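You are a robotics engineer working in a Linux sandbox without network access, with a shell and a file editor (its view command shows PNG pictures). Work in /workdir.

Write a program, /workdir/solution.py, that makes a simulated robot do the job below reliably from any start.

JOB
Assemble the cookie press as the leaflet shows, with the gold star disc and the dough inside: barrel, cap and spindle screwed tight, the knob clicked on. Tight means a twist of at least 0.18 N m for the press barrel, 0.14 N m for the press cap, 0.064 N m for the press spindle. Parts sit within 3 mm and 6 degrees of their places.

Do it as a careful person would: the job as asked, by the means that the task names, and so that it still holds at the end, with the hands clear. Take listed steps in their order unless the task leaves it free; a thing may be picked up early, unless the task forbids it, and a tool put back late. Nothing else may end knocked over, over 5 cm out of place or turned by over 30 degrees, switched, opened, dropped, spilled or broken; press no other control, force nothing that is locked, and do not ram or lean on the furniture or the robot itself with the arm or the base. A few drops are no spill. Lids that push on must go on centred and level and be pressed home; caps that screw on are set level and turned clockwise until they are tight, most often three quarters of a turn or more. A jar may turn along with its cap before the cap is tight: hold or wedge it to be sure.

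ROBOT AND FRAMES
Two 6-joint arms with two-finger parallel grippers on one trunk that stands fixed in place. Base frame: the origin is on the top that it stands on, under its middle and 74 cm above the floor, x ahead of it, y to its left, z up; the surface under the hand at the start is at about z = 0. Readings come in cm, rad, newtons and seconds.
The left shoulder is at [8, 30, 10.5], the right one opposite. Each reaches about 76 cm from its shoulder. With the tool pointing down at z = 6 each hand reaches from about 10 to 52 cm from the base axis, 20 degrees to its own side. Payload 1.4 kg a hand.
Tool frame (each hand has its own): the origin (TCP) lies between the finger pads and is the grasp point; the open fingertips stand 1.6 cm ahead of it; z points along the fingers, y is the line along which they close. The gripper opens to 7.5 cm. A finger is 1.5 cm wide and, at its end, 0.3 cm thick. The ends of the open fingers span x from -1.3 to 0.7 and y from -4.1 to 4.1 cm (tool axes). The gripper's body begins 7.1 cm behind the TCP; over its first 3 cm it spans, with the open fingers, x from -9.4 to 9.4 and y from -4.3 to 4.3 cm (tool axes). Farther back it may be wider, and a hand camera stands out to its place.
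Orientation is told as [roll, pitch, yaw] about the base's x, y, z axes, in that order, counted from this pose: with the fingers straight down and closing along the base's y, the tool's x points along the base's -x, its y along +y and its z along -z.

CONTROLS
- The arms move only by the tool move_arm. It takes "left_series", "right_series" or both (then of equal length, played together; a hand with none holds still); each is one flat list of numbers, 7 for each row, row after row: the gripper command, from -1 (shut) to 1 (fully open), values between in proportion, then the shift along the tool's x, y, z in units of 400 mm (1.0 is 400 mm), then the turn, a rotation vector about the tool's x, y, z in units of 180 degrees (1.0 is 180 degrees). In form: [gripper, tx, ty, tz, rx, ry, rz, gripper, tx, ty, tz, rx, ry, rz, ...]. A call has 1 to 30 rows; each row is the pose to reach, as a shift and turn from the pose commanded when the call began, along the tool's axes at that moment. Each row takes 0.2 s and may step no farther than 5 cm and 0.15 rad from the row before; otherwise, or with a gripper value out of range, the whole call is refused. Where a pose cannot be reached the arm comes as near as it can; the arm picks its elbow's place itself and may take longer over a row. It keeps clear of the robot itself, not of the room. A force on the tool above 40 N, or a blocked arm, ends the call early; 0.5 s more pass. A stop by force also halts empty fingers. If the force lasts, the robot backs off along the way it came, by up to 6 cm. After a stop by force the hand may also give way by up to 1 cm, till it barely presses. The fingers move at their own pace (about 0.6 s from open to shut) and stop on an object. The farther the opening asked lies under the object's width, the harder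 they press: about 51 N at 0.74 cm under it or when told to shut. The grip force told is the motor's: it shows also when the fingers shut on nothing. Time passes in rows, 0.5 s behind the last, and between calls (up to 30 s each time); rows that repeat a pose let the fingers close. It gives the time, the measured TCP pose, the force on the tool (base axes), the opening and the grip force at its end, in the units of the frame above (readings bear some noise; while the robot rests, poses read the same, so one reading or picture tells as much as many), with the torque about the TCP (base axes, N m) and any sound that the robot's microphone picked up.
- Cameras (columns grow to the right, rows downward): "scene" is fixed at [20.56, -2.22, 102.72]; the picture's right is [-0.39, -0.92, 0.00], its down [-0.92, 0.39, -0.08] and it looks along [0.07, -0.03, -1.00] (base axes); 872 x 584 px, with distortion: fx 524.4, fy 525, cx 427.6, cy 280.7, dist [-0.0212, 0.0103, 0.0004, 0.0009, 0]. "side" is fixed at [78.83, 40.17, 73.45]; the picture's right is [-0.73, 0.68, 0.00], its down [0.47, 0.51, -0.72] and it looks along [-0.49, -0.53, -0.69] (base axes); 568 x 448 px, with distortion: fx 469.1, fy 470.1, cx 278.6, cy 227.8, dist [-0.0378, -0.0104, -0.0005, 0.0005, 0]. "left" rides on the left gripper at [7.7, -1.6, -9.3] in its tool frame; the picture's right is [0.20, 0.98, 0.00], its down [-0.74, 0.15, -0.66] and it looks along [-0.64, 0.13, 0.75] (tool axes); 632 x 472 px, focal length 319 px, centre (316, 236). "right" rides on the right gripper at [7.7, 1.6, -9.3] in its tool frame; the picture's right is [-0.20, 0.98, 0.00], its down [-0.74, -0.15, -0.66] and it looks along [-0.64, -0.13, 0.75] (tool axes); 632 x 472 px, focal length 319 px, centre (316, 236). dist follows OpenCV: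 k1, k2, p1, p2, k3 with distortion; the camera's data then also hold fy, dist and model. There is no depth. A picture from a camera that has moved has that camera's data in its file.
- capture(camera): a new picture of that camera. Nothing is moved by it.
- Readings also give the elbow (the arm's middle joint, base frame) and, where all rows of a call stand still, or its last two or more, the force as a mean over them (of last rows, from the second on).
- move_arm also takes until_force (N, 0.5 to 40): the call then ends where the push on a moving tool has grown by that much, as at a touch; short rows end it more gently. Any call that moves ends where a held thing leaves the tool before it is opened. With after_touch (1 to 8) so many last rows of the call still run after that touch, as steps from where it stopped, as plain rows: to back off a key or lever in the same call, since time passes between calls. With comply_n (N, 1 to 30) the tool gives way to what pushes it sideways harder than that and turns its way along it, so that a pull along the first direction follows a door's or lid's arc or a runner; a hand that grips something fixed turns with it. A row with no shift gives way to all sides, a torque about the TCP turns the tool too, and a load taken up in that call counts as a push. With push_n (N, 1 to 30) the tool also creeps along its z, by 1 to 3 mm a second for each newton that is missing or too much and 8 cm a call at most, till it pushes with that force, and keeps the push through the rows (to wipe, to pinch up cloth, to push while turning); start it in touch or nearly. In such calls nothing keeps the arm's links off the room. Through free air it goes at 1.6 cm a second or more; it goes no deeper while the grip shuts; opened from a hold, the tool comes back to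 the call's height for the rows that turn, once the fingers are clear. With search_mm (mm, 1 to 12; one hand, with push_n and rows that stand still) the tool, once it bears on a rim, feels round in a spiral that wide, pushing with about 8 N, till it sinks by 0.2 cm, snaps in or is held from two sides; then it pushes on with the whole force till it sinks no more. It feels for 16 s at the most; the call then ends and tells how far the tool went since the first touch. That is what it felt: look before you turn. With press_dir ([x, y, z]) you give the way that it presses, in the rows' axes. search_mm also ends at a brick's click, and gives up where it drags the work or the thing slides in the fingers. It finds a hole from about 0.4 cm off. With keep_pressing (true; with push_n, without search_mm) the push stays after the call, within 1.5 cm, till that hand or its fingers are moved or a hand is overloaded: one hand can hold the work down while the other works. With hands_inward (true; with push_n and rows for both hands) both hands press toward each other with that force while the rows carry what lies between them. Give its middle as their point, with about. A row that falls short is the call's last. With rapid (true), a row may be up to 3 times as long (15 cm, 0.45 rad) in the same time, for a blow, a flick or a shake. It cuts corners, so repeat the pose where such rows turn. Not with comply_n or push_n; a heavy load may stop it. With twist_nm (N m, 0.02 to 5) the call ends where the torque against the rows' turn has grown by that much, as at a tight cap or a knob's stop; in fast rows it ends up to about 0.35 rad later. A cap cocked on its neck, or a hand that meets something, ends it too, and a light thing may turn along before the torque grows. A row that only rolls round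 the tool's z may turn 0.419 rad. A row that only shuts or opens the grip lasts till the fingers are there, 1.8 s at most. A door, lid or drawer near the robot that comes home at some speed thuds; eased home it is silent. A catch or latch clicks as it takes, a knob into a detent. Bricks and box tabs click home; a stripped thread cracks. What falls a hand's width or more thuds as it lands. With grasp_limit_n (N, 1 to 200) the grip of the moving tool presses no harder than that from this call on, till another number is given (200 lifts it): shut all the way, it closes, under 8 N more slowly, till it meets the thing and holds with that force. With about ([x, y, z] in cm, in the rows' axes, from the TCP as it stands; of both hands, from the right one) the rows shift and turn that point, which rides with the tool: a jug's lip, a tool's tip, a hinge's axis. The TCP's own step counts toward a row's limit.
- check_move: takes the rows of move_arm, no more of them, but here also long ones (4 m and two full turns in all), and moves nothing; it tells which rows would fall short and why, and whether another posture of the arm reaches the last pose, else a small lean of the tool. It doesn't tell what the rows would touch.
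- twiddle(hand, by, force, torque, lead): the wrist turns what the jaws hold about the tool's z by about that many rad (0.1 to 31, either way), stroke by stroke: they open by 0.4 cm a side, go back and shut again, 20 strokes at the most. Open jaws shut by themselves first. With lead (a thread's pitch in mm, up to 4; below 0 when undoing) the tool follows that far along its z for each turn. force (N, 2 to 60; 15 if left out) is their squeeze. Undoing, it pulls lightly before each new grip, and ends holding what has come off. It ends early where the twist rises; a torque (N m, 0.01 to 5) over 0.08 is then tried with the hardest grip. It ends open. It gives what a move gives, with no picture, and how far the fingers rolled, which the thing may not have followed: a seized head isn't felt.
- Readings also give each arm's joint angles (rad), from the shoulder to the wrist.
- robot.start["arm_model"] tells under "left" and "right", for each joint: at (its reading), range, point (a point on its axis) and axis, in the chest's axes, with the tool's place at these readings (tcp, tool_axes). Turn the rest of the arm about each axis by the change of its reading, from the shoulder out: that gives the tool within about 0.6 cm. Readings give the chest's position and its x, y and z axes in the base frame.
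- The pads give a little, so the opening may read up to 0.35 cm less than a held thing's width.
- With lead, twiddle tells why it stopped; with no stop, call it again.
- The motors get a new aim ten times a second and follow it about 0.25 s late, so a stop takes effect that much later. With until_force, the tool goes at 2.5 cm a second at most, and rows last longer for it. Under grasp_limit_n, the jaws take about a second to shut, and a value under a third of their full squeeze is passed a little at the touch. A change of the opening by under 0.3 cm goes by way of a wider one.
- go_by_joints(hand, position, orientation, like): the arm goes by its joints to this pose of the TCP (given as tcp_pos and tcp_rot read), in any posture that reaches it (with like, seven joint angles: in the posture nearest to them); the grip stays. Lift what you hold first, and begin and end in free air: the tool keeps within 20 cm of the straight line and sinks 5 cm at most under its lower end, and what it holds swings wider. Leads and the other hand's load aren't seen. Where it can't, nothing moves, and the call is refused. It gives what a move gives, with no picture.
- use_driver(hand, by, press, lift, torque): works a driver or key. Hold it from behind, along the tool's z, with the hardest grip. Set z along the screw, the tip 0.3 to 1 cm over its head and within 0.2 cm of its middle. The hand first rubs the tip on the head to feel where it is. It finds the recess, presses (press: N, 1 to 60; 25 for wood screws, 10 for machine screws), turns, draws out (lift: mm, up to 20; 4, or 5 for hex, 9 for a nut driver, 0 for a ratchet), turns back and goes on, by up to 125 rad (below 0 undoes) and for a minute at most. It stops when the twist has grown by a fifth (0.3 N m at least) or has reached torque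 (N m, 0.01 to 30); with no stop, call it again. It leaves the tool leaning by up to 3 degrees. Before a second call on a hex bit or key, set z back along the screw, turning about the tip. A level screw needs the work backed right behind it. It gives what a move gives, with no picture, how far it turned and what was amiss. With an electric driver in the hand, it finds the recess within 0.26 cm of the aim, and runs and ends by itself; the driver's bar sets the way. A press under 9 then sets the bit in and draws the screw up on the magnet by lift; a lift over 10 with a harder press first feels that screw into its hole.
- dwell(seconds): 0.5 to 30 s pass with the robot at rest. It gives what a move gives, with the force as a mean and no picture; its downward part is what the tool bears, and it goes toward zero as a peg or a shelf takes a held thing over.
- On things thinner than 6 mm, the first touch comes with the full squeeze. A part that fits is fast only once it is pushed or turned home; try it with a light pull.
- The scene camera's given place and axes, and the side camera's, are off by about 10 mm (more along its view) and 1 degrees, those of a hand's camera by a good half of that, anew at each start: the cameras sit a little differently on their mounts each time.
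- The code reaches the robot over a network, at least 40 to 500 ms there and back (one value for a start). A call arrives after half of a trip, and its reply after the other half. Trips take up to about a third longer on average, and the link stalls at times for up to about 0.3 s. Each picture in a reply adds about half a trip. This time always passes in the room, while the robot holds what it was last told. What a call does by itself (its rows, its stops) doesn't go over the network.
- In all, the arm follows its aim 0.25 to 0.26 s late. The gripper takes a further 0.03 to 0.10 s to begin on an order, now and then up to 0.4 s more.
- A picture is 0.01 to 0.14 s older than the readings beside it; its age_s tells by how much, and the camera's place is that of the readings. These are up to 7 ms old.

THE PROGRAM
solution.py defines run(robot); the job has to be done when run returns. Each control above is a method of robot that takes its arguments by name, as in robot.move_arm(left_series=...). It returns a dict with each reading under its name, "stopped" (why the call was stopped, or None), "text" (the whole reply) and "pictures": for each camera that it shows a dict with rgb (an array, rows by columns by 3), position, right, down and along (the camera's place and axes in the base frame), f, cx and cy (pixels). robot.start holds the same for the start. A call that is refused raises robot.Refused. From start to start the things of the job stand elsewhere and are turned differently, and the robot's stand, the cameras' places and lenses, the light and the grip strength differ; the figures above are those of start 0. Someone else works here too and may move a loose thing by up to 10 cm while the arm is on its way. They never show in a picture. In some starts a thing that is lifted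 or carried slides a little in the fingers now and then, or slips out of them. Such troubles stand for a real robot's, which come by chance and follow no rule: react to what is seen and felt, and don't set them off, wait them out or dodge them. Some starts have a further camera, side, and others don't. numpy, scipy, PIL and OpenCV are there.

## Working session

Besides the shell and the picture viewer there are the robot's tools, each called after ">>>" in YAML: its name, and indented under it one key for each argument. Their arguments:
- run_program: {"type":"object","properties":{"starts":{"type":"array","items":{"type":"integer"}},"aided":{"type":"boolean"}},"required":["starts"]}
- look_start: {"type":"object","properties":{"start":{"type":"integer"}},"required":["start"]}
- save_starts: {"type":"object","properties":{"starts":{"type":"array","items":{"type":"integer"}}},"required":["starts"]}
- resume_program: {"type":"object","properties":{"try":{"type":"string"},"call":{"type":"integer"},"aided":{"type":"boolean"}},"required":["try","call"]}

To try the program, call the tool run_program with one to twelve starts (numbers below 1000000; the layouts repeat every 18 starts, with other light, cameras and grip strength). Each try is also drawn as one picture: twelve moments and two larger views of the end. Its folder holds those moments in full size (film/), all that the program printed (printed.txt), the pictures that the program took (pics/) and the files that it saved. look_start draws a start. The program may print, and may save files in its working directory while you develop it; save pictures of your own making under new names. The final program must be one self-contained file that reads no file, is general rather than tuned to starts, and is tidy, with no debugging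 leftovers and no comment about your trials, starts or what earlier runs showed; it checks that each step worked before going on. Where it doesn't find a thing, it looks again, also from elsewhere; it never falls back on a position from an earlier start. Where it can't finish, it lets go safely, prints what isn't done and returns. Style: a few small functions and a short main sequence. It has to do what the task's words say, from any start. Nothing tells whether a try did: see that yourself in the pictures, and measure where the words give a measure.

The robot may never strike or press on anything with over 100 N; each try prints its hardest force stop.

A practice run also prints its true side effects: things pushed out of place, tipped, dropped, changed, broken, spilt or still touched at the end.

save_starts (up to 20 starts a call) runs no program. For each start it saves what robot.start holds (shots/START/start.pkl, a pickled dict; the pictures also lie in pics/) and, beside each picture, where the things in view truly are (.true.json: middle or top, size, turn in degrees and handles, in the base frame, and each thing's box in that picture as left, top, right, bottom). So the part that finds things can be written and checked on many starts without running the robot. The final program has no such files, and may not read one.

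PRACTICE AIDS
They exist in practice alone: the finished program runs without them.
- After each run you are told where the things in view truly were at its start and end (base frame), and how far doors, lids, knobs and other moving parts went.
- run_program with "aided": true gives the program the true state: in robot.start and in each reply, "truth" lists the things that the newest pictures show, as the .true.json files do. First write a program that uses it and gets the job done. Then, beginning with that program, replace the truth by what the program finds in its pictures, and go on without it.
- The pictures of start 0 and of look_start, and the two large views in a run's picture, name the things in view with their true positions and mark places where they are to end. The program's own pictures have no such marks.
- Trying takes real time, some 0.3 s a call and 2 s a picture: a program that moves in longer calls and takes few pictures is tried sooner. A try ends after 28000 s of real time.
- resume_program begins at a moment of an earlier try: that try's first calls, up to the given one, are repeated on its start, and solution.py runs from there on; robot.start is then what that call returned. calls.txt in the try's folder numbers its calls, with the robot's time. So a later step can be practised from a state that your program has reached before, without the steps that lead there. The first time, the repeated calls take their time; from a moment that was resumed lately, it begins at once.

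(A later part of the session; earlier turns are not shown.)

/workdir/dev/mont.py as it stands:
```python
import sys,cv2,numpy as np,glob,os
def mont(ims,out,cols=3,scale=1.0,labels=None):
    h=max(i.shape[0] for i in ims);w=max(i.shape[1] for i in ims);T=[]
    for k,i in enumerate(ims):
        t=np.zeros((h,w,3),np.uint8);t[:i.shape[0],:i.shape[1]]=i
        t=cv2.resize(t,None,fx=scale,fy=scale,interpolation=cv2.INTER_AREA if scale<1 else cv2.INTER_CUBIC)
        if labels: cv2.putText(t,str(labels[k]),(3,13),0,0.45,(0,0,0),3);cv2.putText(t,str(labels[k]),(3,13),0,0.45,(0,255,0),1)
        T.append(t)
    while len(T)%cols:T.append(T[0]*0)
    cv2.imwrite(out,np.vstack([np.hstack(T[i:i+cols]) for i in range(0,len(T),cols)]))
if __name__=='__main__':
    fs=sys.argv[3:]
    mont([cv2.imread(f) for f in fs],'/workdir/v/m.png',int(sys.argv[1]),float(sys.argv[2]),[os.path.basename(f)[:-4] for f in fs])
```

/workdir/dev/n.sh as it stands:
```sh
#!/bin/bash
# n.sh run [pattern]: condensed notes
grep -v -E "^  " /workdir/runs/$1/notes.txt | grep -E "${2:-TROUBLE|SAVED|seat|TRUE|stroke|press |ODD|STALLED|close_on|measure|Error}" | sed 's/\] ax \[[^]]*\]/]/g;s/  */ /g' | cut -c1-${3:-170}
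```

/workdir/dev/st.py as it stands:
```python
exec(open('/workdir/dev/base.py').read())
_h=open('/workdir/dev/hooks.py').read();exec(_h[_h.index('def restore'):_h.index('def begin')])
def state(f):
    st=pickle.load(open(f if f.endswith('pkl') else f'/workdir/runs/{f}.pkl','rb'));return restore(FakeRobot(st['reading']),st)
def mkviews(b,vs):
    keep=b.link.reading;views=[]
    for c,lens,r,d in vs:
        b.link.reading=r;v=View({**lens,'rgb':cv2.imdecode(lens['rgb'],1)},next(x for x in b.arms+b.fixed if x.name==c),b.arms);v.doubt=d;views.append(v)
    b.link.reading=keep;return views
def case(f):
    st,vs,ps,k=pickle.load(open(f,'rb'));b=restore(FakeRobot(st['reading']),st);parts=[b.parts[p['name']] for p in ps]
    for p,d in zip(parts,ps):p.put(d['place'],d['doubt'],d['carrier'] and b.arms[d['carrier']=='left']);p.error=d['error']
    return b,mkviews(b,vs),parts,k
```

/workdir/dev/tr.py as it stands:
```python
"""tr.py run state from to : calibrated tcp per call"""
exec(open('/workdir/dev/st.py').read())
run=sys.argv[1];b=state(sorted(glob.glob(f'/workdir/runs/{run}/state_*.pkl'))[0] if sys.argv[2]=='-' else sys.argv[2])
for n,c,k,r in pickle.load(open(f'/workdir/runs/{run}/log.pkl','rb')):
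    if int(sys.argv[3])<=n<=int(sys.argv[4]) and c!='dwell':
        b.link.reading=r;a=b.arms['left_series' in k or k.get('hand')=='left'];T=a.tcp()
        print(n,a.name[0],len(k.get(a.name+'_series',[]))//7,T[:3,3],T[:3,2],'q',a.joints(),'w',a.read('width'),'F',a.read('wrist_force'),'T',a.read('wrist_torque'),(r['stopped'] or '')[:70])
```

```bash
cd /workdir; dev/n.sh 041_start37 "TROUBLE|seat|TRUE|ODD|close_on|measure|refit|SAVED" 170 | awk '/SAVED spindle0/{p=1} /SAVED spindle2/{exit} p' | cut -d' ' -f1,3- ; echo; dev/n.sh 041_start41 "TROUBLE|seat|TRUE|ODD|close_on|measure|refit|SAVED|learned" 190 | awk '/SAVED seal0/{exit} 1' | cut -d' ' -f1,3-; dev/n.sh 041_start36 "ODD" 250 | grep reach;  dev/n.sh 041_start39 "TROUBLE|refit|width|ODD" | grep -B4 TROUBLE
```

```text
[725 SAVED spindle0
[725 close_on spindle right 7.07 lean -80.00 h 3.80 [ 27.15 -36.32 2.21]
[729 refit 0.65 spindle [-1.85 0.86 -0.4 ]
[738 refit 0.69 spindle [-0.05 -0.04 -0.33]
[745 refit 1.02 spindle [-0.06 0.03 -0.11] foot [-0.1 0.15 0.08]
[745 measure [ 0.46 15.53 0.05]
[746 TRUE foot [28.4, -10.6, 2.9] t0 y-171; spindle [29.1, -10.8, 20.8] t3 y147;
[753 refit 0.66 spindle [ 0.02 -0.01 -0.03] foot [ 0.14 -0.04 0.02]
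[753 measure [ 0.03 15.21 0.1 ]
[754 TRUE foot [29.9, -10.7, 3.2] t5 y-174; spindle [28.5, -10.6, 20.3] t5 y144;
[761 refit 0.94 spindle [-0.01 0. -0.04] foot [ 0.43 -0.04 0.31]
[761 measure [ 0.35 15.01 0.14]
[762 TRUE foot [30.5, -10.8, 3.3] t7 y-176; spindle [28.3, -10.5, 20.4] t7 y138;
[769 refit 0.66 spindle [-0.3 -0.01 -0.35] foot [ 0.43 -0.26 0.33]
[769 measure [ 0.37 14.85 0.25]
[770 TRUE foot [31.7, -11.1, 3.5] t11 y-177; spindle [28.5, -10.7, 20.4] t11 y136;
[770 TROUBLE spindle the right arm does not reach there
[781 refit -0.10 foot [ 0. -0. -0.]
[790 SAVED spindle1
[794 refit 0.73 spindle [ 0.32 0.01 -0.03]
[800 refit 0.83 spindle [-0.01 -0.09 -0. ]
[807 refit 0.10 foot [-0.51 0.04 0. ]
[832 close_on spindle right 2.46 lean 65.00 h 6.50 [28.02 -5.66 4.42]
[836 refit 0.79 spindle [-0.11 0.13 -0.01]
[843 refit 0.77 spindle [-0.74 -0.25 0.98]
[849 refit 0.46 spindle [ 0.8 0.19 -1.08] foot [-2.78 -0.81 0.47]
[849 measure [ 0.36 14.98 0.26]
[850 TRUE foot [54.3, -17.9, 3.0] t16 y-156; spindle [58.9, -16.9, 19.5] t16 y65;
[857 refit 0.67 spindle [ 0.25 0.1 -0.69] foot [0.3 0.73 0.24]
[857 measure [ 1.06 15.49 0.24]
[858 TRUE foot [55.5, -17.5, 2.8] t6 y-136; spindle [57.3, -17.3, 19.7] t6 y65;
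[865 refit 0.72 spindle [ 0.04 -0.07 -0.71] foot [-1.62 -1.15 0.41]
[865 measure [ 2.26 15.63 0.15]
[866 TRUE foot [55.7, -17.8, 3.0] t4 y-137; spindle [56.1, -18.8, 20.1] t4 y65;
[873 refit 0.89 spindle [ 0.15 0.04 -0.44] foot [-0.66 -0.34 0.24]
[873 measure [ 0.79 15.76 0.04]
[874 TRUE foot [55.9, -17.4, 3.0] t5 y-133; spindle [56.9, -16.1, 20.0] t6 y65;
[881 refit 0.88 spindle [ 0.09 0.06 -0.26] foot [-0.29 0.07 0.14]
[881 measure [ 0.58 15.68 0.04]
[882 TRUE foot [55.8, -17.5, 2.9] t3 y-133; spindle [56.7, -17.0, 19.9] t3 y65;
[889 refit 0.91 spindle [ 0.12 0.04 -0.33] foot [-0.17 0.14 0.44]
[889 measure [ 0.09 15.21 0.02]
[890 TRUE foot [55.8, -17.6, 2.8] t3 y-134; spindle [56.7, -17.6, 19.8] t3 y65;
[895 refit 0.93 spindle [ 0.02 -0.02 -0.22] foot [0.06 0.45 0.1 ]
[895 measure [ 0.55 15.55 0.08]
[896 TRUE foot [55.8, -17.6, 2.8] t3 y-134; spindle [56.6, -17.6, 19.9] t3 y65;
[904 refit 0.77 spindle [ 0.03 -0.04 -0.36] foot [-0.4 -0.94 0.18]
[904 measure [ 1.66 15.5 0.12]
[905 TRUE foot [55.8, -18.0, 2.9] t4 y-135; spindle [56.5, -18.8, 20.0] t4 y64;
[912 refit 0.89 spindle [ 0.05 0.05 -0.14] foot [-0.1 -0.14 0.23]
[912 measure [ 0.96 15.46 0.04]
[913 TRUE foot [55.8, -17.7, 2.9] t5 y-134; spindle [57.0, -16.7, 19.9] t5 y65;
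[913 TROUBLE spindle the spindle does not go in
[924 refit -0.03 foot [ 0.32 -0.35 -0.02]

[59 learned 18 [0.66 0.64 0.52 0.6 0.66 0.71 0.62 0.66 0.64 0.64 0.62 0.66 0.58 0.71 0.71 0.72 0.69 0.78]
[60 SAVED survey
[66 refit 0.39 barrel [1.18 0.37 0.03]
[67 SAVED foot0
[67 close_on foot left 0.56 lean -0.00 h 2.40 [35.23 2.67 2.94]
[71 refit 0.75 foot [-0.22 -0.01 -0.01]
[77 refit 0.57 foot [-0.11 0.01 -0.05]
[81 refit 0.92 foot [-0.22 -0. 0.06]
[88 refit 0.48 foot [-1.59 -1.08 0.02]
[96 refit 0.36 barrel [-0.05 -0.02 -0.05]
[97 SAVED disc0
[97 close_on disc left 1.02 lean -0.00 h 0.17 [29.46 12.96 2.8 ]
[101 refit 0.56 disc [-0.12 -0.04 -0.02]
[107 refit 0.45 disc [-0.11 0.02 0.17]
[112 refit 0.19 disc [-0.03 0.02 0.03] foot [0.68 0.1 0.71]
[112 measure [0.68 4.72 0.02]
[113 TRUE foot [22.9, -9.0, 3.2] t102 y3; disc [19.6, -0.7, 5.9] t1 y-70;
[118 refit 0.26 disc [ 0.17 -0. -0.24] foot [ 1.26 -0.06 -0.23]
[118 measure [1.41 5.08 0.04]
[119 TRUE foot [22.9, -9.1, 3.2] t102 y2; disc [20.3, -0.6, 5.1] t0 y-68;
[126 refit 0.21 disc [-0.02 -0.03 -0. ] foot [ 0.54 -0.09 0.03]
[126 measure [0.6 2.74 0.06]
[127 TRUE foot [22.8, -10.3, 3.2] t102 y-7; disc [22.7, -0.5, 3.0] t5 y-67;
[134 refit 0.27 disc [ 0.01 -0.01 0.01] foot [ 0.34 -0.11 0.01]
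[134 measure [0.28 3.89 0.02]
[135 TRUE foot [22.8, -10.5, 3.2] t102 y-8; disc [22.4, -0.8, 4.1] t2 y-68;
[139 refit 0.27 disc [-0.01 -0. 0.01] foot [ 0.19 -0.04 -0. ]
[139 measure [0.2 3.83 0. ]
[140 TRUE foot [22.8, -10.5, 3.2] t102 y-8; disc [22.7, -0.8, 4.0] t1 y-68;
[144 refit 0.33 disc [ 0.02 -0. -0.02] foot [ 0.33 -0.09 -0. ]
[144 measure [0.32 3.87 0.01]
[145 TRUE foot [22.8, -10.5, 3.2] t102 y-8; disc [22.9, -0.9, 4.1] t1 y-68;
[150 refit 0.30 disc [-0.03 0. 0.04] foot [ 0.22 -0.04 0.03]
[150 measure [0.26 3.87 0.03]
[151 TRUE foot [22.8, -10.5, 3.2] t102 y-8; disc [23.2, -0.9, 4.2] t2 y-68;
[157 refit 0.30 disc [ 0.01 -0. -0.01] foot [ 0.24 -0.13 0. ]
[157 measure [0.16 3.94 0.02]
[158 TRUE foot [22.8, -10.5, 3.2] t102 y-8; disc [23.6, -1.0, 4.2] t0 y-67;
[168 refit 0.34 foot [-0.14 0.38 -0.08]
[168 seat disc [0.05 1.13 0.01] [-0.09 0.18 1.48]
[169 TRUE foot [22.6, -10.9, 3.2] t102 y-9; disc [23.5, -1.0, 0.2] t0 y-67;
[176 refit 0.22 foot [-0. 0.06 -0.01]
[176 refit 0.38 barrel [-0.02 -0.07 0. ]
[113 715s] ODD {'left hand out of reach, approached as far as the arm can': 'row 3 (row 3: the arm would meet the other arm; short by 0.6 cm and 0.017 rad)'}
[147 805s] ODD {'left hand out of reach, approached as far as the arm can': 'row 1 (row 1: the arm would meet the other arm; short by 1.7 cm and 0.035 rad)'}
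[447 1483s] refit 1.07 foot [-0. -0.11 -0. ]
[460 1500s] refit 0.34 piston [-0.16 0.1 -0.04]
[465 1507s] width 1.47 miss [0.03 0.02 0.08] bias [ 0.53 -2.61 -3.09 2.12 -1.05 -1.18]
[468 1511s] refit 0.18 piston [-0.06 -0.04 0.06]
[468 1511s] TROUBLE piston the piston does not sit in the fingers
```

```bash
cd /workdir && python3 dev/tr.py 041_start37 - 739 776 | cut -c1-170; grep seek runs/041_start41/notes.txt | head -10 | sed 's/  */ /g'; ls runs/041_start41/pics | head -8; python3 dev/mont.py 2 1 $(ls runs/041_start41/pics/*scene.png | sort -t/ -k4 -n | sed -n 2p) $(ls runs/041_start41/pics/*side.png | sort -t/ -k4 -n | sed -n 2p)
```

```text
739 r 17 [ 28.59 -21.21  14.94] [ 0.4   0.33 -0.86] q [ 0.02 -0.39  0.35 -0.37  0.35 -0.79] w 0.79 F [ 1.7 -0.7 -0.4] T [-0.08 -0.03  0.04] 
740 r 17 [ 28.72 -11.81  20.82] [ 0.01  0.99 -0.15] q [ 0.05 -0.14  0.61 -0.85  1.44 -1.96] w 0.79 F [-0.4  0.7 -0.9] T [-0.05 -0.02 -0.03] 
741 l 20 [24.23 -9.06 22.26] [ 0.57 -0.15 -0.81] q [-1.23  0.43 -0.88  0.06  0.47  1.05] w 6.95 F [ 0.1  0.3 -0.4] T [-0.02  0.07  0.01] 
742 l 1 [24.18 -9.08 22.27] [ 0.57 -0.15 -0.81] q [-1.23  0.43 -0.89  0.06  0.47  1.05] w 7.51 F [ 0.  -1.2  0.5] T [-0.03  0.01  0.05] 
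747 r 15 [ 27.74 -11.63  20.23] [-0.01  1.   -0.09] q [ 0.06 -0.14  0.71 -1.12  1.5  -2.03] w 0.83 F [-1.2 -0.5  0.4] T [-0.07  0.06  0.03] 
748 r 15 [ 27.76 -11.61  20.27] [-0.01  1.   -0.09] q [ 0.06 -0.15  0.71 -1.12  1.49 -2.03] w 0.82 F [ 0.  -1.  -1.3] T [0.03 0.05 0.02] 
749 r 15 [ 27.87 -11.6   20.29] [-0.   1.  -0.1] q [ 0.06 -0.15  0.7  -1.1   1.49 -2.03] w 0.84 F [-1.1 -0.6  0. ] T [0.15 0.06 0.01] 
750 r 15 [ 28.2  -11.59  20.36] [ 0.    0.99 -0.1 ] q [ 0.06 -0.14  0.7  -1.12  1.48 -2.03] w 0.84 F [-1.2  0.2 -1.7] T [0.04 0.03 0.03] 
755 r 16 [ 28.17 -11.56  20.35] [-0.   1.  -0.1] q [ 0.06 -0.13  0.7  -1.14  1.49 -2.02] w 0.84 F [ 0.7 -2.   0.3] T [-0.09  0.1  -0.01] 
756 r 16 [ 28.02 -11.69  20.4 ] [-0.    1.   -0.09] q [ 0.06 -0.14  0.7  -1.11  1.49 -2.  ] w 0.83 F [-2.2  1.3 -1.5] T [ 0.14 -0.04  0.06] 
757 r 16 [ 28.01 -11.66  20.4 ] [ 0.    1.   -0.09] q [ 0.06 -0.14  0.7  -1.14  1.49 -2.01] w 0.83 F [ 0.9 -1.5  0.8] T [-0.07  0.09 -0.02] 
758 r 16 [ 28.1  -11.57  20.43] [ 0.   1.  -0.1] q [ 0.06 -0.14  0.7  -1.16  1.48 -2.02] w 0.83 F [ 2.9 -0.9  0. ] T [-0.03 -0.01  0.02] 
763 r 16 [ 28.11 -11.65  20.45] [-0.    1.   -0.08] q [ 0.06 -0.13  0.71 -1.21  1.5  -2.01] w 0.83 F [-0.1 -0.8 -0.7] T [-0.04  0.04 -0.01] 
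764 r 17 [ 28.09 -11.66  20.47] [ 0.    1.   -0.08] q [ 0.06 -0.13  0.72 -1.24  1.5  -2.02] w 0.83 F [ 0.6 -0.5 -0.4] T [-0.05  0.04  0.01] 
765 r 17 [ 28.24 -11.7   20.48] [ 0.01  1.   -0.08] q [ 0.06 -0.13  0.72 -1.27  1.5  -2.04] w 0.83 F [ 1.3 -1.3 -2.8] T [-0.01 -0.02  0.03] 
766 r 17 [ 28.25 -11.68  20.49] [ 0.01  1.   -0.09] q [ 0.06 -0.14  0.72 -1.26  1.49 -2.04] w 0.83 F [-1.1 -0.5 -3.4] T [ 0.03 -0.01  0.02] 
772 r 1 [ 28.24 -11.68  20.49] [ 0.01  1.   -0.09] q [ 0.06 -0.13  0.72 -1.25  1.49 -2.03] w 0.83 F [ 1.5 -0.5 -2.4] T [-0.07 -0.02 -0.02] 
773 l 12 [30.51 13.77 32.23] [ 0.62 -0.12 -0.78] q [-0.65 -0.09 -0.64  0.1   0.25  0.56] w 7.51 F [ 0.2 -1.2  4.4] T [ 0.07  0.07 -0.04] 
774 l 12 [20.61 30.28 28.2 ] [ 0.75  0.02 -0.66] q [-0.01 -0.81 -0.02 -0.01  0.01  0.01] w 7.51 F [ 0.4 -1.1  1. ] T [0.02 0.04 0.01] 
775 r 12 [ 28.8  -17.03  22.06] [ 0.51  0.58 -0.63] q [ 0.02 -0.5   0.33 -0.48  0.63 -0.93] w 0.83 F [ 0.2  0.4 -5.4] T [ 0.18  0.49 -0.02] 
776 r 11 [ 18.88 -29.93  26.74] [ 0.7  -0.01 -0.72] q [-0.02 -0.81  0.01  0.07  0.03 -0.04] w 0.81 F [ 0.  -1.2 -3.7] T [0.   0.55 0.08] 
[59 398s] seek seal 1.35 [37.39 11.42 2.85] [-0. 0. 1.]
[59 404s] seek foot 1.16 [35.11 2.73 2.94] [-0.01 0. 1. ]
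[59 407s] seek cap 1.35 [ 34.31 -16.3 2.74] [-0. 0. 1.]
[59 409s] seek disc 1.15 [29.36 12.98 2.78] [0. 0. 1.]
[59 414s] seek slit disc 1.26 [29.42 21.02 2.78] [0. 0. 1.]
[59 418s] seek knob 1.44 [ 17.79 -35.79 1.43] [ 0. 0. -1.]
[59 448s] seek dough 1.16 [ 19.81 -17.07 1.84] [ 1. -0.01 -0. ]
[59 499s] seek barrel 0.77 [ 62.12 -14.57 3.66] [ 0.49 -0.87 -0. ]
[59 503s] seek piston 1.10 [ 44.89 -33.6 2.76] [-0. 0. 1.]
[59 533s] seek spindle 0.95 [ 37.2 -33.02 2.2 ] [0.04 0.99 0.12]
000_left.json
000_left.png
000_right.json
000_right.png
000_scene.json
000_scene.png
000_side.json
000_side.png
```

View /workdir/v/m.png

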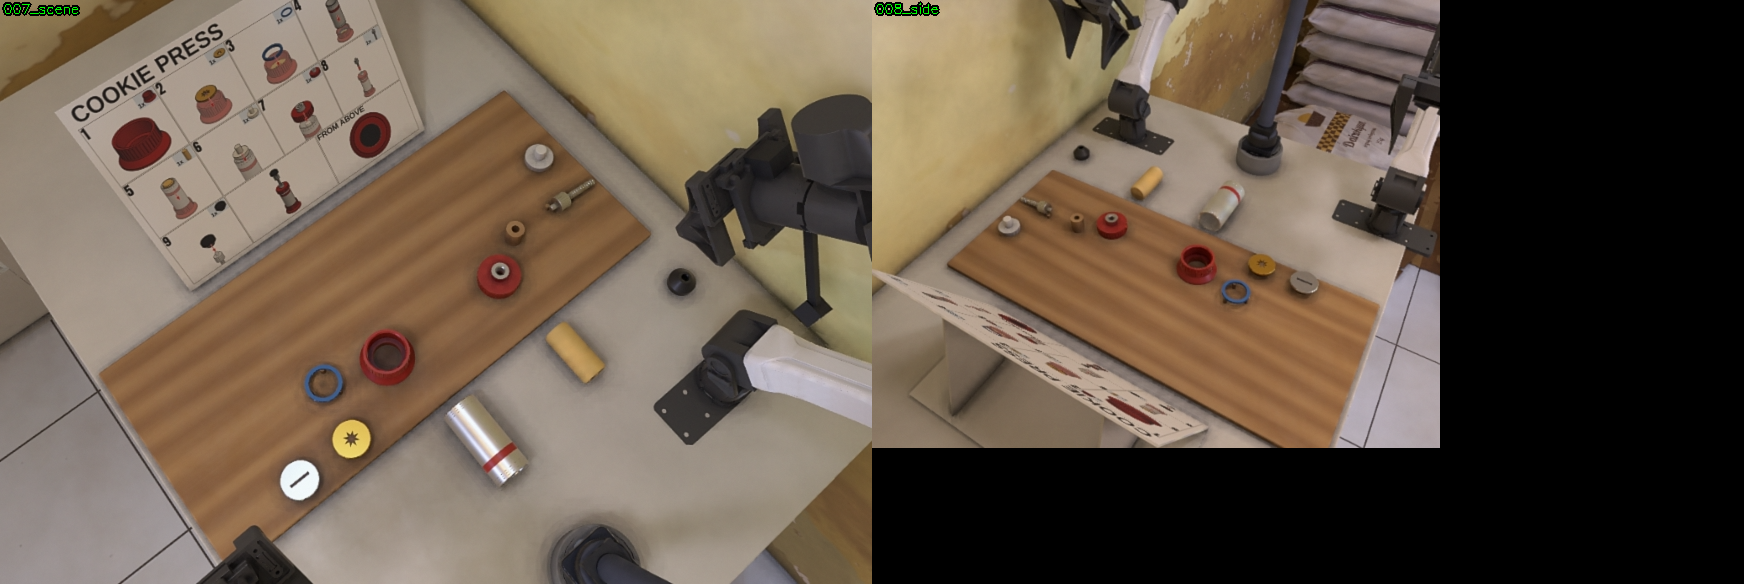

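```bash
cd /workdir && wc -l src/*.py && cat src/1_geometry.py src/2_shapes.py src/3_arm.py
```

```text
  122 src/1_geometry.py
  214 src/2_shapes.py
  154 src/3_arm.py
  312 src/4_vision.py
  243 src/5_bench.py
  214 src/6_skills.py
  293 src/7_press.py
 1552 total
"""Assembles the cookie press with two arms.

Lengths are in cm, angles in rad, forces in N and torques in N m. A pose is a 4 x 4 matrix, and most
helpers also take stacks of poses. A part's own frame has z along its axis and z = 0 at its underside.
"""
import contextlib
import copy
import functools
import itertools
from collections import namedtuple

import cv2
import numpy as np
from numpy.linalg import inv, norm
from scipy.spatial import ConvexHull
from scipy.spatial.transform import Rotation


class Trouble(Exception):
    """A step did not work out."""


# ---------------------------------------------------------------- geometry

X, Y, Z = np.eye(3)
DOWN = np.diag([-1.0, 1.0, -1.0, 1.0])


def pose(shift=(0, 0, 0), turn=(0, 0, 0)):
    shift, turn = np.broadcast_arrays(shift, turn)
    T = np.tile(np.eye(4), shift.shape[:-1] + (1, 1))
    T[..., :3, :3] = Rotation.from_rotvec(turn.reshape(-1, 3) * 1.0).as_matrix().reshape(shift.shape + (3,))
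    T[..., :3, 3] = shift
    return T


def unpose(T):
    """Shift and rotation vector of a pose, as six numbers."""
    turn = Rotation.from_matrix(T[..., :3, :3].reshape(-1, 3, 3)).as_rotvec()
    return np.concatenate([T[..., :3, 3], turn.reshape(T.shape[:-2] + (3,))], -1)


def nudge(six):
    return pose(six[..., :3], six[..., 3:])


def along(axis, distance):
    return pose(shift=np.multiply.outer(distance, axis))


def about(axis, angle):
    cross = np.zeros((4, 4))
    cross[[2, 0, 1], [1, 2, 0]] = axis
    cross = cross - cross.T
    return np.eye(4) + np.multiply.outer(np.sin(angle), cross) + np.multiply.outer(1 - np.cos(angle), cross @ cross)


def apply(T, points):
    return points @ np.swapaxes(T[..., :3, :3], -1, -2) + T[..., None, :3, 3]


def unit(v):
    return v / (norm(v, axis=-1, keepdims=True) + 1e-12)


def grid(*axes):
    """All combinations of the values, one array for each axis."""
    return np.reshape(np.meshgrid(*axes, indexing="ij"), (len(axes), -1))


def best(cost, count):
    """The indices of so many of the lowest costs, as far as they are finite."""
    return cost.argsort()[:min(count, np.isfinite(cost).sum())]


def aligned(T, axis):
    """T, turned the short way about its origin till its z lies along the axis."""
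    turn = unit(np.cross(T[:3, 2], axis) + 1e-9 * T[:3, 0]) * np.arccos(np.clip(T[:3, 2] @ axis, -1, 1))
    return pose(T[:3, 3], turn) @ pose(-T[:3, 3]) @ T


def line(first, last, pace):
    """Poses that lead straight from the first to the last."""
    step = unpose(inv(first) @ last)
    count = int(max(norm(step[:3]) / pace, norm(step[3:]) / .09)) + 1
    return first @ nudge(np.outer(np.arange(1, count + 1) / count, step))


# ---------------------------------------------------------------- the arm's build

AXES = np.array([Z, Y, Y, Y, X, Z])
LINKS = [pose([2, 0, 10.5]), pose([0, 0, 26.4]), pose([25.225, 0, 0]), pose([0, 0, -7.4]), pose(),
         DOWN @ pose([4.4, 0, 16.63])]
LOWEST = np.array([-2.5, -1.536, -1.37, -2.866, -1.536, -2.059])
HIGHEST = np.array([2.5, 2.059, 1.243, 0.205, 1.536, 2.059])


def chain(q):
    """The frames at the ends of the six links, in the frame of the arm's foot. The last is the TCP."""
    steps = (about(axis, q[..., i]) @ link for i, (axis, link) in enumerate(zip(AXES, LINKS)))
    return list(itertools.accumulate(steps, np.matmul))


def levers(q):
    """How the TCP shifts with each joint."""
    frames = np.stack(chain(q), -3)
    joints = frames @ inv(LINKS)
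    return np.cross((joints[..., :3, :3] @ AXES[..., None])[..., 0], frames[..., 5:, :3, 3] - joints[..., :3, 3])


def joint_angles(T):
    """The inverse of chain. Out of reach, the elbow's angle lies beyond its limit."""
    x, y, z = np.moveaxis((T @ inv(LINKS[5]))[..., :3, 3], -1, 0)
    heading = np.arctan2(y, x)
    M = about(Z, -heading) @ T @ DOWN
    pitch = np.arctan2(M[..., 0, 2], M[..., 2, 2])
    out, up = np.hypot(x, y) - 2 + 7.4 * np.sin(pitch), z - 10.5 + 7.4 * np.cos(pitch)
    bend = np.arccos(np.clip((out ** 2 + up ** 2 - 26.4 ** 2 - 25.225 ** 2) / (2 * 26.4 * 25.225), -1, 1))
    shoulder = np.arctan2(out, up) - np.arctan2(25.225 * np.sin(bend), 26.4 + 25.225 * np.cos(bend))
    elbow = np.where(bend > 0, bend - np.pi / 2, -9)
    return np.stack([heading, shoulder, elbow, pitch - shoulder - elbow, -np.arcsin(np.clip(M[..., 1, 2], -1, 1)),
                     np.arctan2(M[..., 1, 0], M[..., 1, 1])], -1)


def slack(q):
    """How far the joints keep from their limits. A stretched elbow counts for less: it adds little reach."""
    return np.minimum((q - LOWEST) * [1, 1, .5, 1, 1, 1], HIGHEST - q).min(-1) - .02


def block(first, last, counts):
    """Points of a tapering block between two rectangles, each given as z, x from, x to, y from, y to."""
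    s, u, v = grid(*(np.linspace(0, 1, n) for n in counts))
    z, x0, x1, y0, y1 = np.outer(first, 1 - s) + np.outer(last, s)
    return np.c_[x0 + u * (x1 - x0), y0 + v * (y1 - y0), z]


def hull(opening, mirror):
    """The arm's convex pieces as (link, points in its frame). The first two are the camera and its stalk."""
    finger = [block((1.6, -.5, .7, 0, .3), (-1.2, -3.6, .7, 0, 1), (6, 5, 2)),
              block((-1.2, -3.6, .7, 0, 1), (-6.3, -9.8, .8, 0, 2.75), (5, 7, 2))]
    return [(5, block((-9.3, 7, 8.6, .6, 2.6), (-11.2, 7, 10.3, .4, 2.9), (3, 3, 3)) * [1, mirror, 1]),
            (5, block((-11.2, -2, 10.3, 0, 2.9), (-13.2, -2, 9.5, 0, 2.9), (2, 8, 2)) * [1, mirror, 1]),
            *[(5, (piece + opening / 2 * Y) * [1, side, 1]) for piece in finger for side in (1, -1)],
            (5, block((-6.6, -9.6, .8, -opening / 2 - 2.7, opening / 2 + 2.7), (-10, -9.4, .8, -4.4, 4.4), (2, 7, 7))),
            (5, block((-10, -7.6, -1.2, -3.2, 3.2), (-20, -7.6, -1.2, -3.2, 3.2), (5, 3, 3))),
            (3, block((-3.3, -3.3, 8.5, -3.3, 3.3), (10.5, -3.3, 6, -3.5, 3.5), (5, 4, 3))),
            (2, block((-3, -27, 0, -3.5, 3.5), (8.5, -27, -20, -3.5, 3.5), (3, 8, 2))),
            (1, block((3, -3, 3, -4.3, 4.3), (-26, -3, 3, -4.3, 4.3), (8, 2, 2)))]


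# ---------------------------------------------------------------- the things

RED, GOLD, BLUE, WHITE, YELLOW, BLACK, WOOD, STEEL = range(8)
# Half cross-sections of the round things: corners (radius, height), and the colour where it changes.
PROFILES = {
    "foot": [(1.88, 0, RED), (3.7, 0), (3.7, .15), (3, 1.25), (3, 3.4), (2.65, 3.4), (2.52, 3.28), (2.52, 1.2),
             (1.88, 1.2)],
    "disc": [(0, 0, GOLD), (2.43, 0), (2.43, .35), (0, .35)],
    "seal": [(1.92, 0, BLUE), (2.44, 0), (2.44, .43), (1.92, .43)],
    "barrel": [(2.18, 0, STEEL), (2.47, 0), (2.47, 7.87, RED), (2.47, 8.85, STEEL), (2.47, 11), (2.18, 11)],
    "dough": [(0, 0, YELLOW), (1.62, 0), (1.85, .3), (1.85, 7.7), (1.62, 8), (0, 8)],
    "piston": [(0, 0, WHITE), (2.1, 0), (2.1, 1.2), (.79, 1.2), (.79, 3.1), (0, 3.1)],
    "cap": [(2.55, 0, RED), (2.95, 0), (2.95, 1.8), (1.2, 1.8), (1.2, 3, STEEL), (.56, 3), (.52, 1.4, RED), (2.55, 1.4)],
    "spindle": [(0, 0, STEEL), (.2, .05), (.36, .2), (.44, .45), (.47, .9), (.47, 5.6), (1.18, 5.6), (1.18, 7.4),
                (.35, 7.4), (.35, 8.5), (0, 8.5)],
    "knob": [(.4, 0, BLACK), (.7, 0), (1.86, 1.12), (1.86, 2.17), (1.62, 2.5), (.93, 2.76), (0, 2.84),
             (0, 1.2), (.4, 1.2)],
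    "slit disc": [(0, 0, WHITE), (2.43, 0), (2.43, .35), (0, .35)],
    "socket": [(.6, 0, WOOD), (1.4, 0), (1.4, 3), (.6, 3)],
    "peg": [(0, 0, WOOD), (.4, 0), (.4, 1.4), (0, 1.4)],
    "stand": [(0, 0, WOOD), (1.4, 0), (1.4, 1.4), (0, 1.4)],
}
# The loose things, the plainest to see first, and the tilts in degrees at which they often and seldom rest.
TILTS = {"seal": ([0], []), "foot": ([0], [180]), "cap": ([0], [90, 146, 180]), "disc": ([0], []),
         "slit disc": ([0], []), "knob": ([0, 180], [58]), "dough": ([0, 90], []), "barrel": ([0, 90, 180], []),
         "piston": ([0], [90, 125]), "spindle": ([0, 83], [])}
BOARD = np.array([16, 36, 1.2])  # half depth, half width, thickness
FITTINGS = [("socket", -4, -20), ("peg", -4, -26), ("stand", -12.5, 15), ("stand", -12.5, 23),
            ("peg", -4.5, 15.7), ("peg", -6.4, 12.4), ("peg", -2.6, 12.4)]
FINGER = np.array([(-3.68, .11, -2.09), (-1.41, -.02, .47), (-.4, -.02, 1.59), (.58, -.02, 1.59), (.68, .22, 1.6),
                   (.7, .7, -1.14), (.71, 2.21, -4.78)]) + 3.75 * Y  # outline of an open finger
# How far a thing may be from where it is thought to be: shift and turn.
FIXED = np.full(6, 1e-5)
RESTING = np.array([1, 1, .03, .004, .004, .3])
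LOOSE = np.array([1, 1, .7, .3, .3, .3])


def dotted(corners, spacing):
    """Points along a line through the corners, and its direction at each."""
    dots = [(a + s * (b - a), unit(b - a)) for a, b in zip(corners, corners[1:])
            for s in np.linspace(0, 1, 2 * int(norm(b - a) / spacing) + 3)[1::2]]
    return np.swapaxes(dots, 0, 1)


def faces_of(name, level):
    """Each face holds its first corner, its own run, the run of the face before, and both their colours."""
    corners = np.array([c[:2] for c in PROFILES[name]]) + [0, level]
    colours = [c[2] for c in itertools.accumulate(PROFILES[name], lambda a, b: (*b, a[2]))]
    runs = np.roll(corners, -1, 0) - corners
    return np.c_[corners, runs, np.roll(runs, 1, 0), colours, np.roll(colours, 1)]


class Thing:
    """Something whose pose is measured, in the base frame or in the tool frame of its carrier."""

    def __init__(self, place, doubt, carrier=None):
        self.middle = np.zeros(3)
        self.put(place, doubt, carrier)

    def put(self, place, doubt, carrier=None):
        self.place, self.doubt, self.carrier, self.error = place, doubt, carrier, np.zeros(6)

    def pose(self):
        pivot = pose() if self.carrier else pose(apply(self.place, self.middle)[0])
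        return pivot @ nudge(self.error) @ inv(pivot) @ self.place

    def world(self):
        return self.carrier.tcp() @ self.pose() if self.carrier else self.pose()

    def centre(self):
        return apply(self.world(), self.middle)[0]


class Lump(Thing):
    """A convex obstacle."""

    def __init__(self, points, padding):
        super().__init__(pose(), FIXED)
        self.middle, self.planes = points.mean(0), np.unique(ConvexHull(points).equations.round(3), axis=0)
        self.size, self.padding = norm(points - self.middle, axis=1).max(), padding

    def gap(self, points):
        return (points @ self.planes[:, :3].T + self.planes[:, 3]).max(-1) - self.padding


class Fingers(Thing):
    def looks(self, eye):
        edge = dotted(FINGER, .3)
        points, tangents = np.concatenate([edge, edge * [1, -1, 1]], 1)
        inside = 0.8 * points + 0.2 * FINGER.mean(0) * np.where(points * Y < 0, -1, 1)
        return points, tangents, inside, np.full(len(inside), BLACK)


class Board(Thing):
    def __init__(self):
        super().__init__(pose([42, 0, 0]), np.array([9, 9, 1e-3, 1e-5, 1e-5, .2]))

    def looks(self, eye):
        corners = BOARD * [(1, 1, 1), (1, -1, 1), (-1, -1, 1), (-1, 1, 1), (1, 1, 1)]
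        sides = [dotted(np.array([a, b]) * [1, 1, (eye - a)[:2] @ (a + b)[:2] < 0], 1)
                 for a, b in zip(corners, corners[1:])]
        face = grid(np.linspace(-.95, .95, 8), np.linspace(-.97, .97, 16), [1]).T * BOARD
        return *np.concatenate(sides, 1), face, np.full(len(face), WOOD)

    def beyond(self, points):
        """How far the points lie outside the board's rim, seen from above."""
        return (abs(apply(inv(self.pose()), points)) - BOARD)[..., :2].max(-1)

    def at_rim(self, part):
        span = max(part.radius, part.size * norm(part.pose()[:2, 2]))
        return abs(self.beyond(part.centre())) < span + 1.2 and part.lowest(part.pose()) < 2


class Part(Thing):
    """A round thing, or several of them on one axis."""

    def __init__(self, name, place=pose(), doubt=LOOSE):
        super().__init__(place, doubt)
        self.name, self.levels = name, {}
        self.add(name, 0)

    def add(self, name, level):
        self.levels = {**self.levels, name: level}
        self.faces = np.vstack([faces_of(*piece) for piece in self.levels.items()])
        self.radius, self.height = self.faces[:, :2].max(0)
        self.middle, self.size = self.height / 2 * Z, np.hypot(self.radius, self.height / 2)

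    def remove(self, name):
        self.levels.pop(name, None)
        self.add(self.name, 0)

    def perch(self):
        """The thin parts come on stands this high."""
        return 1.4 * (self.height < 1)

    def lowest(self, T):
        """The height of its lowest point."""
        return T[2, 3] + (self.faces[:, :2] @ [-norm(T[:2, 2]), T[2, 2]]).min()

    def skin(self):
        """Points all over it."""
        rings = [(r + s * dr, 0, z + s * dz) for r, z, dr, dz in self.faces[:, :4] if dz > 0
                 for s in np.linspace(0, 1, int(dz / 2) + 2)]
        return apply(about(Z, np.arange(10) * np.pi / 5), np.array(rings)).reshape(-1, 3)

    def gap(self, points):
        """How far the points are from it, with its hollows taken as filled."""
        p = apply(inv(self.world()), points)
        r = np.hypot(p[..., 0], p[..., 1])
        gaps = [np.array([r - r0 - max(dr, 0), abs(p[..., 2] - z - dz / 2) - dz / 2])
                for r0, z, dr, dz in self.faces[:, :4] if dz > 0]
        return np.min([norm(np.maximum(g, 0), axis=0) + np.minimum(g.max(0), 0) for g in gaps], 0)

    def hit(self, eye, rays):
        """How far each ray from the eye gets before it meets the part, and at which face."""
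        r, z, dr, dz = self.faces.T[:4]
        t0, t1 = (z - eye[2]) / rays[:, 2:], dz / rays[:, 2:]
        flat = rays[:, :1] + 1j * rays[:, 1:2]
        start, run = complex(*eye[:2]) + t0 * flat, t1 * flat
        a, b = abs(run) ** 2 - dr ** 2 + 1e-12, (start * run.conj()).real - r * dr
        root = b ** 2 - a * (abs(start) ** 2 - r ** 2)
        s = (np.multiply.outer([1, -1], abs(root) ** .5) - b) / a
        reach = np.where((root > 0) & (s >= 0) & (s <= 1) & (t0 + s * t1 > 0), t0 + s * t1, np.inf).min(0)
        return reach.min(1), reach.argmin(1)

    def looks(self, eye):
        """What shows from the eye: points on edges, their directions, points on faces, their colours."""
        away, bearing = np.hypot(*eye[:2]) + 1e-9, np.arctan2(eye[1], eye[0])
        edges = []
        for r, z, dr, dz, last_dr, last_dz, colour, last_colour in self.faces:
            angles = np.linspace(0, 2 * np.pi, int(21 * r), endpoint=False)
            facing = np.outer([dz, last_dz], away * np.cos(angles) - r) - np.c_[[dr, last_dr]] * (eye[2] - z)
            crease = colour != last_colour or abs(np.angle(complex(dr, dz) / complex(last_dr, last_dz))) > .9
            edges += [(r, z, a, 0, 0, 1) for a in angles[crease | (facing.prod(0) < 0)]]
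            if dz and r + dr + r and abs(limb := (r + dr * (eye[2] - z) / dz) / away) < 1:
                edges += [(r + s * dr, z + s * dz, side * np.arccos(limb), dr, dz, 0) for side in (1, -1)
                          for s in np.linspace(0, 1, 2 * int(abs(dz) / .3) + 3)[1::2]]
        r, z, angle, dr, dz, round_ = np.array(edges).T[..., None]
        outward = np.cos(angle + bearing) * X + np.sin(angle + bearing) * Y
        points, tangents = r * outward + z * Z, unit(dr * outward + dz * Z + round_ * np.cross(Z, outward))
        shown = self.hit(eye, unit(points - eye))[0] > norm(points - eye, axis=1) - .12
        across = np.arange(-self.size, self.size, .37)
        rays = unit(apply(aligned(pose(self.middle), unit(eye - self.middle)), grid(across, across, [0]).T) - eye)
        reach, face = self.hit(eye, rays)
        met = reach < np.inf
        return points[shown], tangents[shown], eye + rays[met] * reach[met, None], self.faces[face[met], 6].astype(int)


# ---------------------------------------------------------------- moving an arm

PARK = joint_angles(pose([15, 0, 28], [0, -.85, 0]) @ DOWN)
PLAY = np.array([4, 11, -10, 7, -8, 5]) * 1e-3     # how far friction lets each joint trail its aim
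STIFFNESS = np.array([80, 80, 80, 11, 11, 10])     # N m per rad
# How far the readings may be off: the arm's foot (6), joint offsets (6), joint sag (6), camera mount (6).
ARM_DOUBT = np.array([1, 1, 1, .015, .015, .02, .02, .015, .03, .06, .06, .06,
                      1e-6, 3e-4, 1e-3, 1e-3, 1e-3, 1e-3, .5, .5, .5, .006, .006, .006])


class Link:
    """The robot, its latest readings, and the sounds it has heard."""

    def __init__(self, robot):
        self.robot, self.reading, self.heard = robot, robot.start, ""

    def do(self, control, **arguments):
        try:
            self.reading = getattr(self.robot, control)(**arguments)
        except self.robot.Refused as refusal:
            raise Trouble(f"the robot refused: {refusal}") from refusal
        self.heard += str(self.reading.get("heard") or "")


class Arm:
    """One arm. Joint angles are those that the motors read, poses are true ones."""

    def __init__(self, link, name):
        self.link, self.name = link, name
        self.mirror = np.array([-1, 1, 1, 1, -1, -1]) if name == "left" else np.ones(6)
        self.foot = pose([6, -30 * self.mirror[0], 0])
        self.error, self.doubt, self.mount = np.zeros(24), ARM_DOUBT, None
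        self.opening, self.held, self.supposed = 7.5, None, None
        self.aim, self.bias = self.joints(), np.array([0, -2, -2, 0, 0, 0]) * 1e-3

    def read(self, name):
        return np.array(self.link.reading[f"{self.name}_{name}"])

    def read_pose(self):
        return pose(self.read("tcp_pos"), Rotation.from_euler("xyz", self.read("tcp_rot")).as_rotvec()) @ DOWN

    def joints(self):
        return joint_angles(inv(self.foot) @ self.read_pose()) if self.supposed is None else self.supposed

    @contextlib.contextmanager
    def supposed_at(self, T):
        self.supposed = self.solve(T)
        try:
            yield
        finally:
            self.supposed = None

    def bent(self, q):
        """The true joint angles at these readings."""
        return q + self.error[..., 6:12] + self.error[..., 12:18] * levers(q)[..., 2]

    def tcp(self, q=None):
        return self.foot @ nudge(self.error[..., :6]) @ chain(self.bent(self.joints() if q is None else q))[-1]

    def solve(self, T):
        """The readings at which the TCP is at T."""
        q = joint_angles(inv(self.foot @ nudge(self.error[:6])) @ T)
        return q - self.error[6:12] - self.error[12:18] * levers(q - self.error[6:12])[..., 2]

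    def ease(self, T):
        """The poses, with the fingers pitched outward where the wrist can't bend far enough for them."""
        for _ in range(4):
            q, at = self.solve(T), T[..., :3, 3]
            excess = np.clip(q[..., 3:4] - HIGHEST[3] + .06, 0, .4)
            T = pose(at, -.5 * excess * about(Z, q[..., 0])[..., :3, 1]) @ pose(-at) @ T
        return T

    def eye(self):
        """The camera's pose in the tool frame."""
        return self.mount @ nudge(self.error[..., 18:])

    def frames(self, q):
        return self.foot @ nudge(self.error[:6]) @ np.array(chain(self.bent(q)))

    def pieces(self, q, opening):
        frames = self.frames(q)
        return [apply(frames[link], points) for link, points in hull(opening, self.mirror[0])]

    def lumps(self):
        return list(map(Lump, self.pieces(self.joints(), self.read("width")), [0] * 8 + [.5, 2, 2]))

    def parked(self):
        return abs(self.joints() - PARK).max() < .06

    def play(self, rows, **options):
        """Aims at the rows of joint angles in turn. Tells whether all of them ran."""
        for part in np.array_split(np.clip(rows, LOWEST + .003, HIGHEST - .003), (len(rows) + 20) // 21):
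            steps = unpose(inv(chain(self.aim)[-1]) @ chain(part)[-1]) / np.repeat([40, np.pi], 3)
            series = np.insert(steps, 0, self.opening / 3.75 - 1, axis=1).ravel().tolist()
            self.link.do("move_arm", **{f"{self.name}_series": series}, **options)
            self.aim = part[-1]
            if self.link.reading["stopped"] or "out of reach" in self.link.reading["text"]:
                self.aim = self.joints()
                return False
        return True

    def move(self, rows, **options):
        if not self.play(rows, **options):
            raise Trouble(f"the {self.name} arm was stopped: {self.link.reading['stopped'] or 'out of reach'}")

    def renew_aim(self):
        """Rows count from the robot's own aim, which is not told: this sets it."""
        T = self.foot @ chain(self.aim)[-1] @ DOWN
        self.link.do("go_by_joints", hand=self.name, position=T[:3, 3].tolist(),
                     orientation=Rotation.from_matrix(T[:3, :3]).as_euler("xyz").tolist())

    def rows(self, poses, push=(0, 0, 0), hum=1.3):
        """Rows that lead through the poses while the tool pushes. A fine shaking keeps the joints from sticking."""
        q = self.solve(poses)
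        if slack(q).min() < -.5:
            raise Trouble(f"the {self.name} arm does not reach there")
        q = q + self.bias + (levers(q) @ np.reshape(push, (-1, 3, 1)))[..., 0] / 100 / STIFFNESS
        q = route([self.aim, *np.clip(q, LOWEST, HIGHEST)], 2, .1)
        return np.r_[q + hum * np.outer((-1) ** np.arange(len(q)), PLAY), q[-1:]]

    def glide(self, T, pace=1.0):
        self.move(self.rows(self.ease(line(self.tcp(), T, pace))))

    def settle(self, T, within=.1):
        """Comes to rest at a pose close by, as exactly as it can."""
        goal, fading = self.solve(T), np.r_[np.linspace(2.4, .5, 12) * (-1) ** np.arange(12), 0]
        sag = .012 + bool(self.held) * .4 / STIFFNESS
        for gain in .75, .5, .4, .3:
            self.move(np.r_[self.rows(line(self.tcp(), T, .8)), goal + self.bias + np.outer(fading, PLAY)])
            miss = goal - self.joints()
            self.bias = np.clip(self.bias + gain * miss, -sag, sag)
            if norm(miss @ levers(goal)) < within:
                break

    def grip(self, opening, force=200):
        self.opening = opening
        self.move([self.aim], grasp_limit_n=force)


def told_pose(picture):
    axes = np.transpose([picture["right"], picture["down"], picture["along"]])
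    return pose(picture["position"], Rotation.from_matrix(axes).as_rotvec())


def route(corners, pace=3.0, turn=.13):
    """Rows of joint angles that lead from the first corner through the others."""
    rows = []
    for a, b in zip(corners, corners[1:]):
        T = chain(np.linspace(a, b, 9))[-1]
        step = norm(unpose(inv(T[:-1]) @ T[1:]).reshape(8, 2, 3), axis=2) / [pace, turn]
        rows.extend(np.linspace(a, b, int(8 * step.max()) + 2)[1:])
    return np.array(rows)
```

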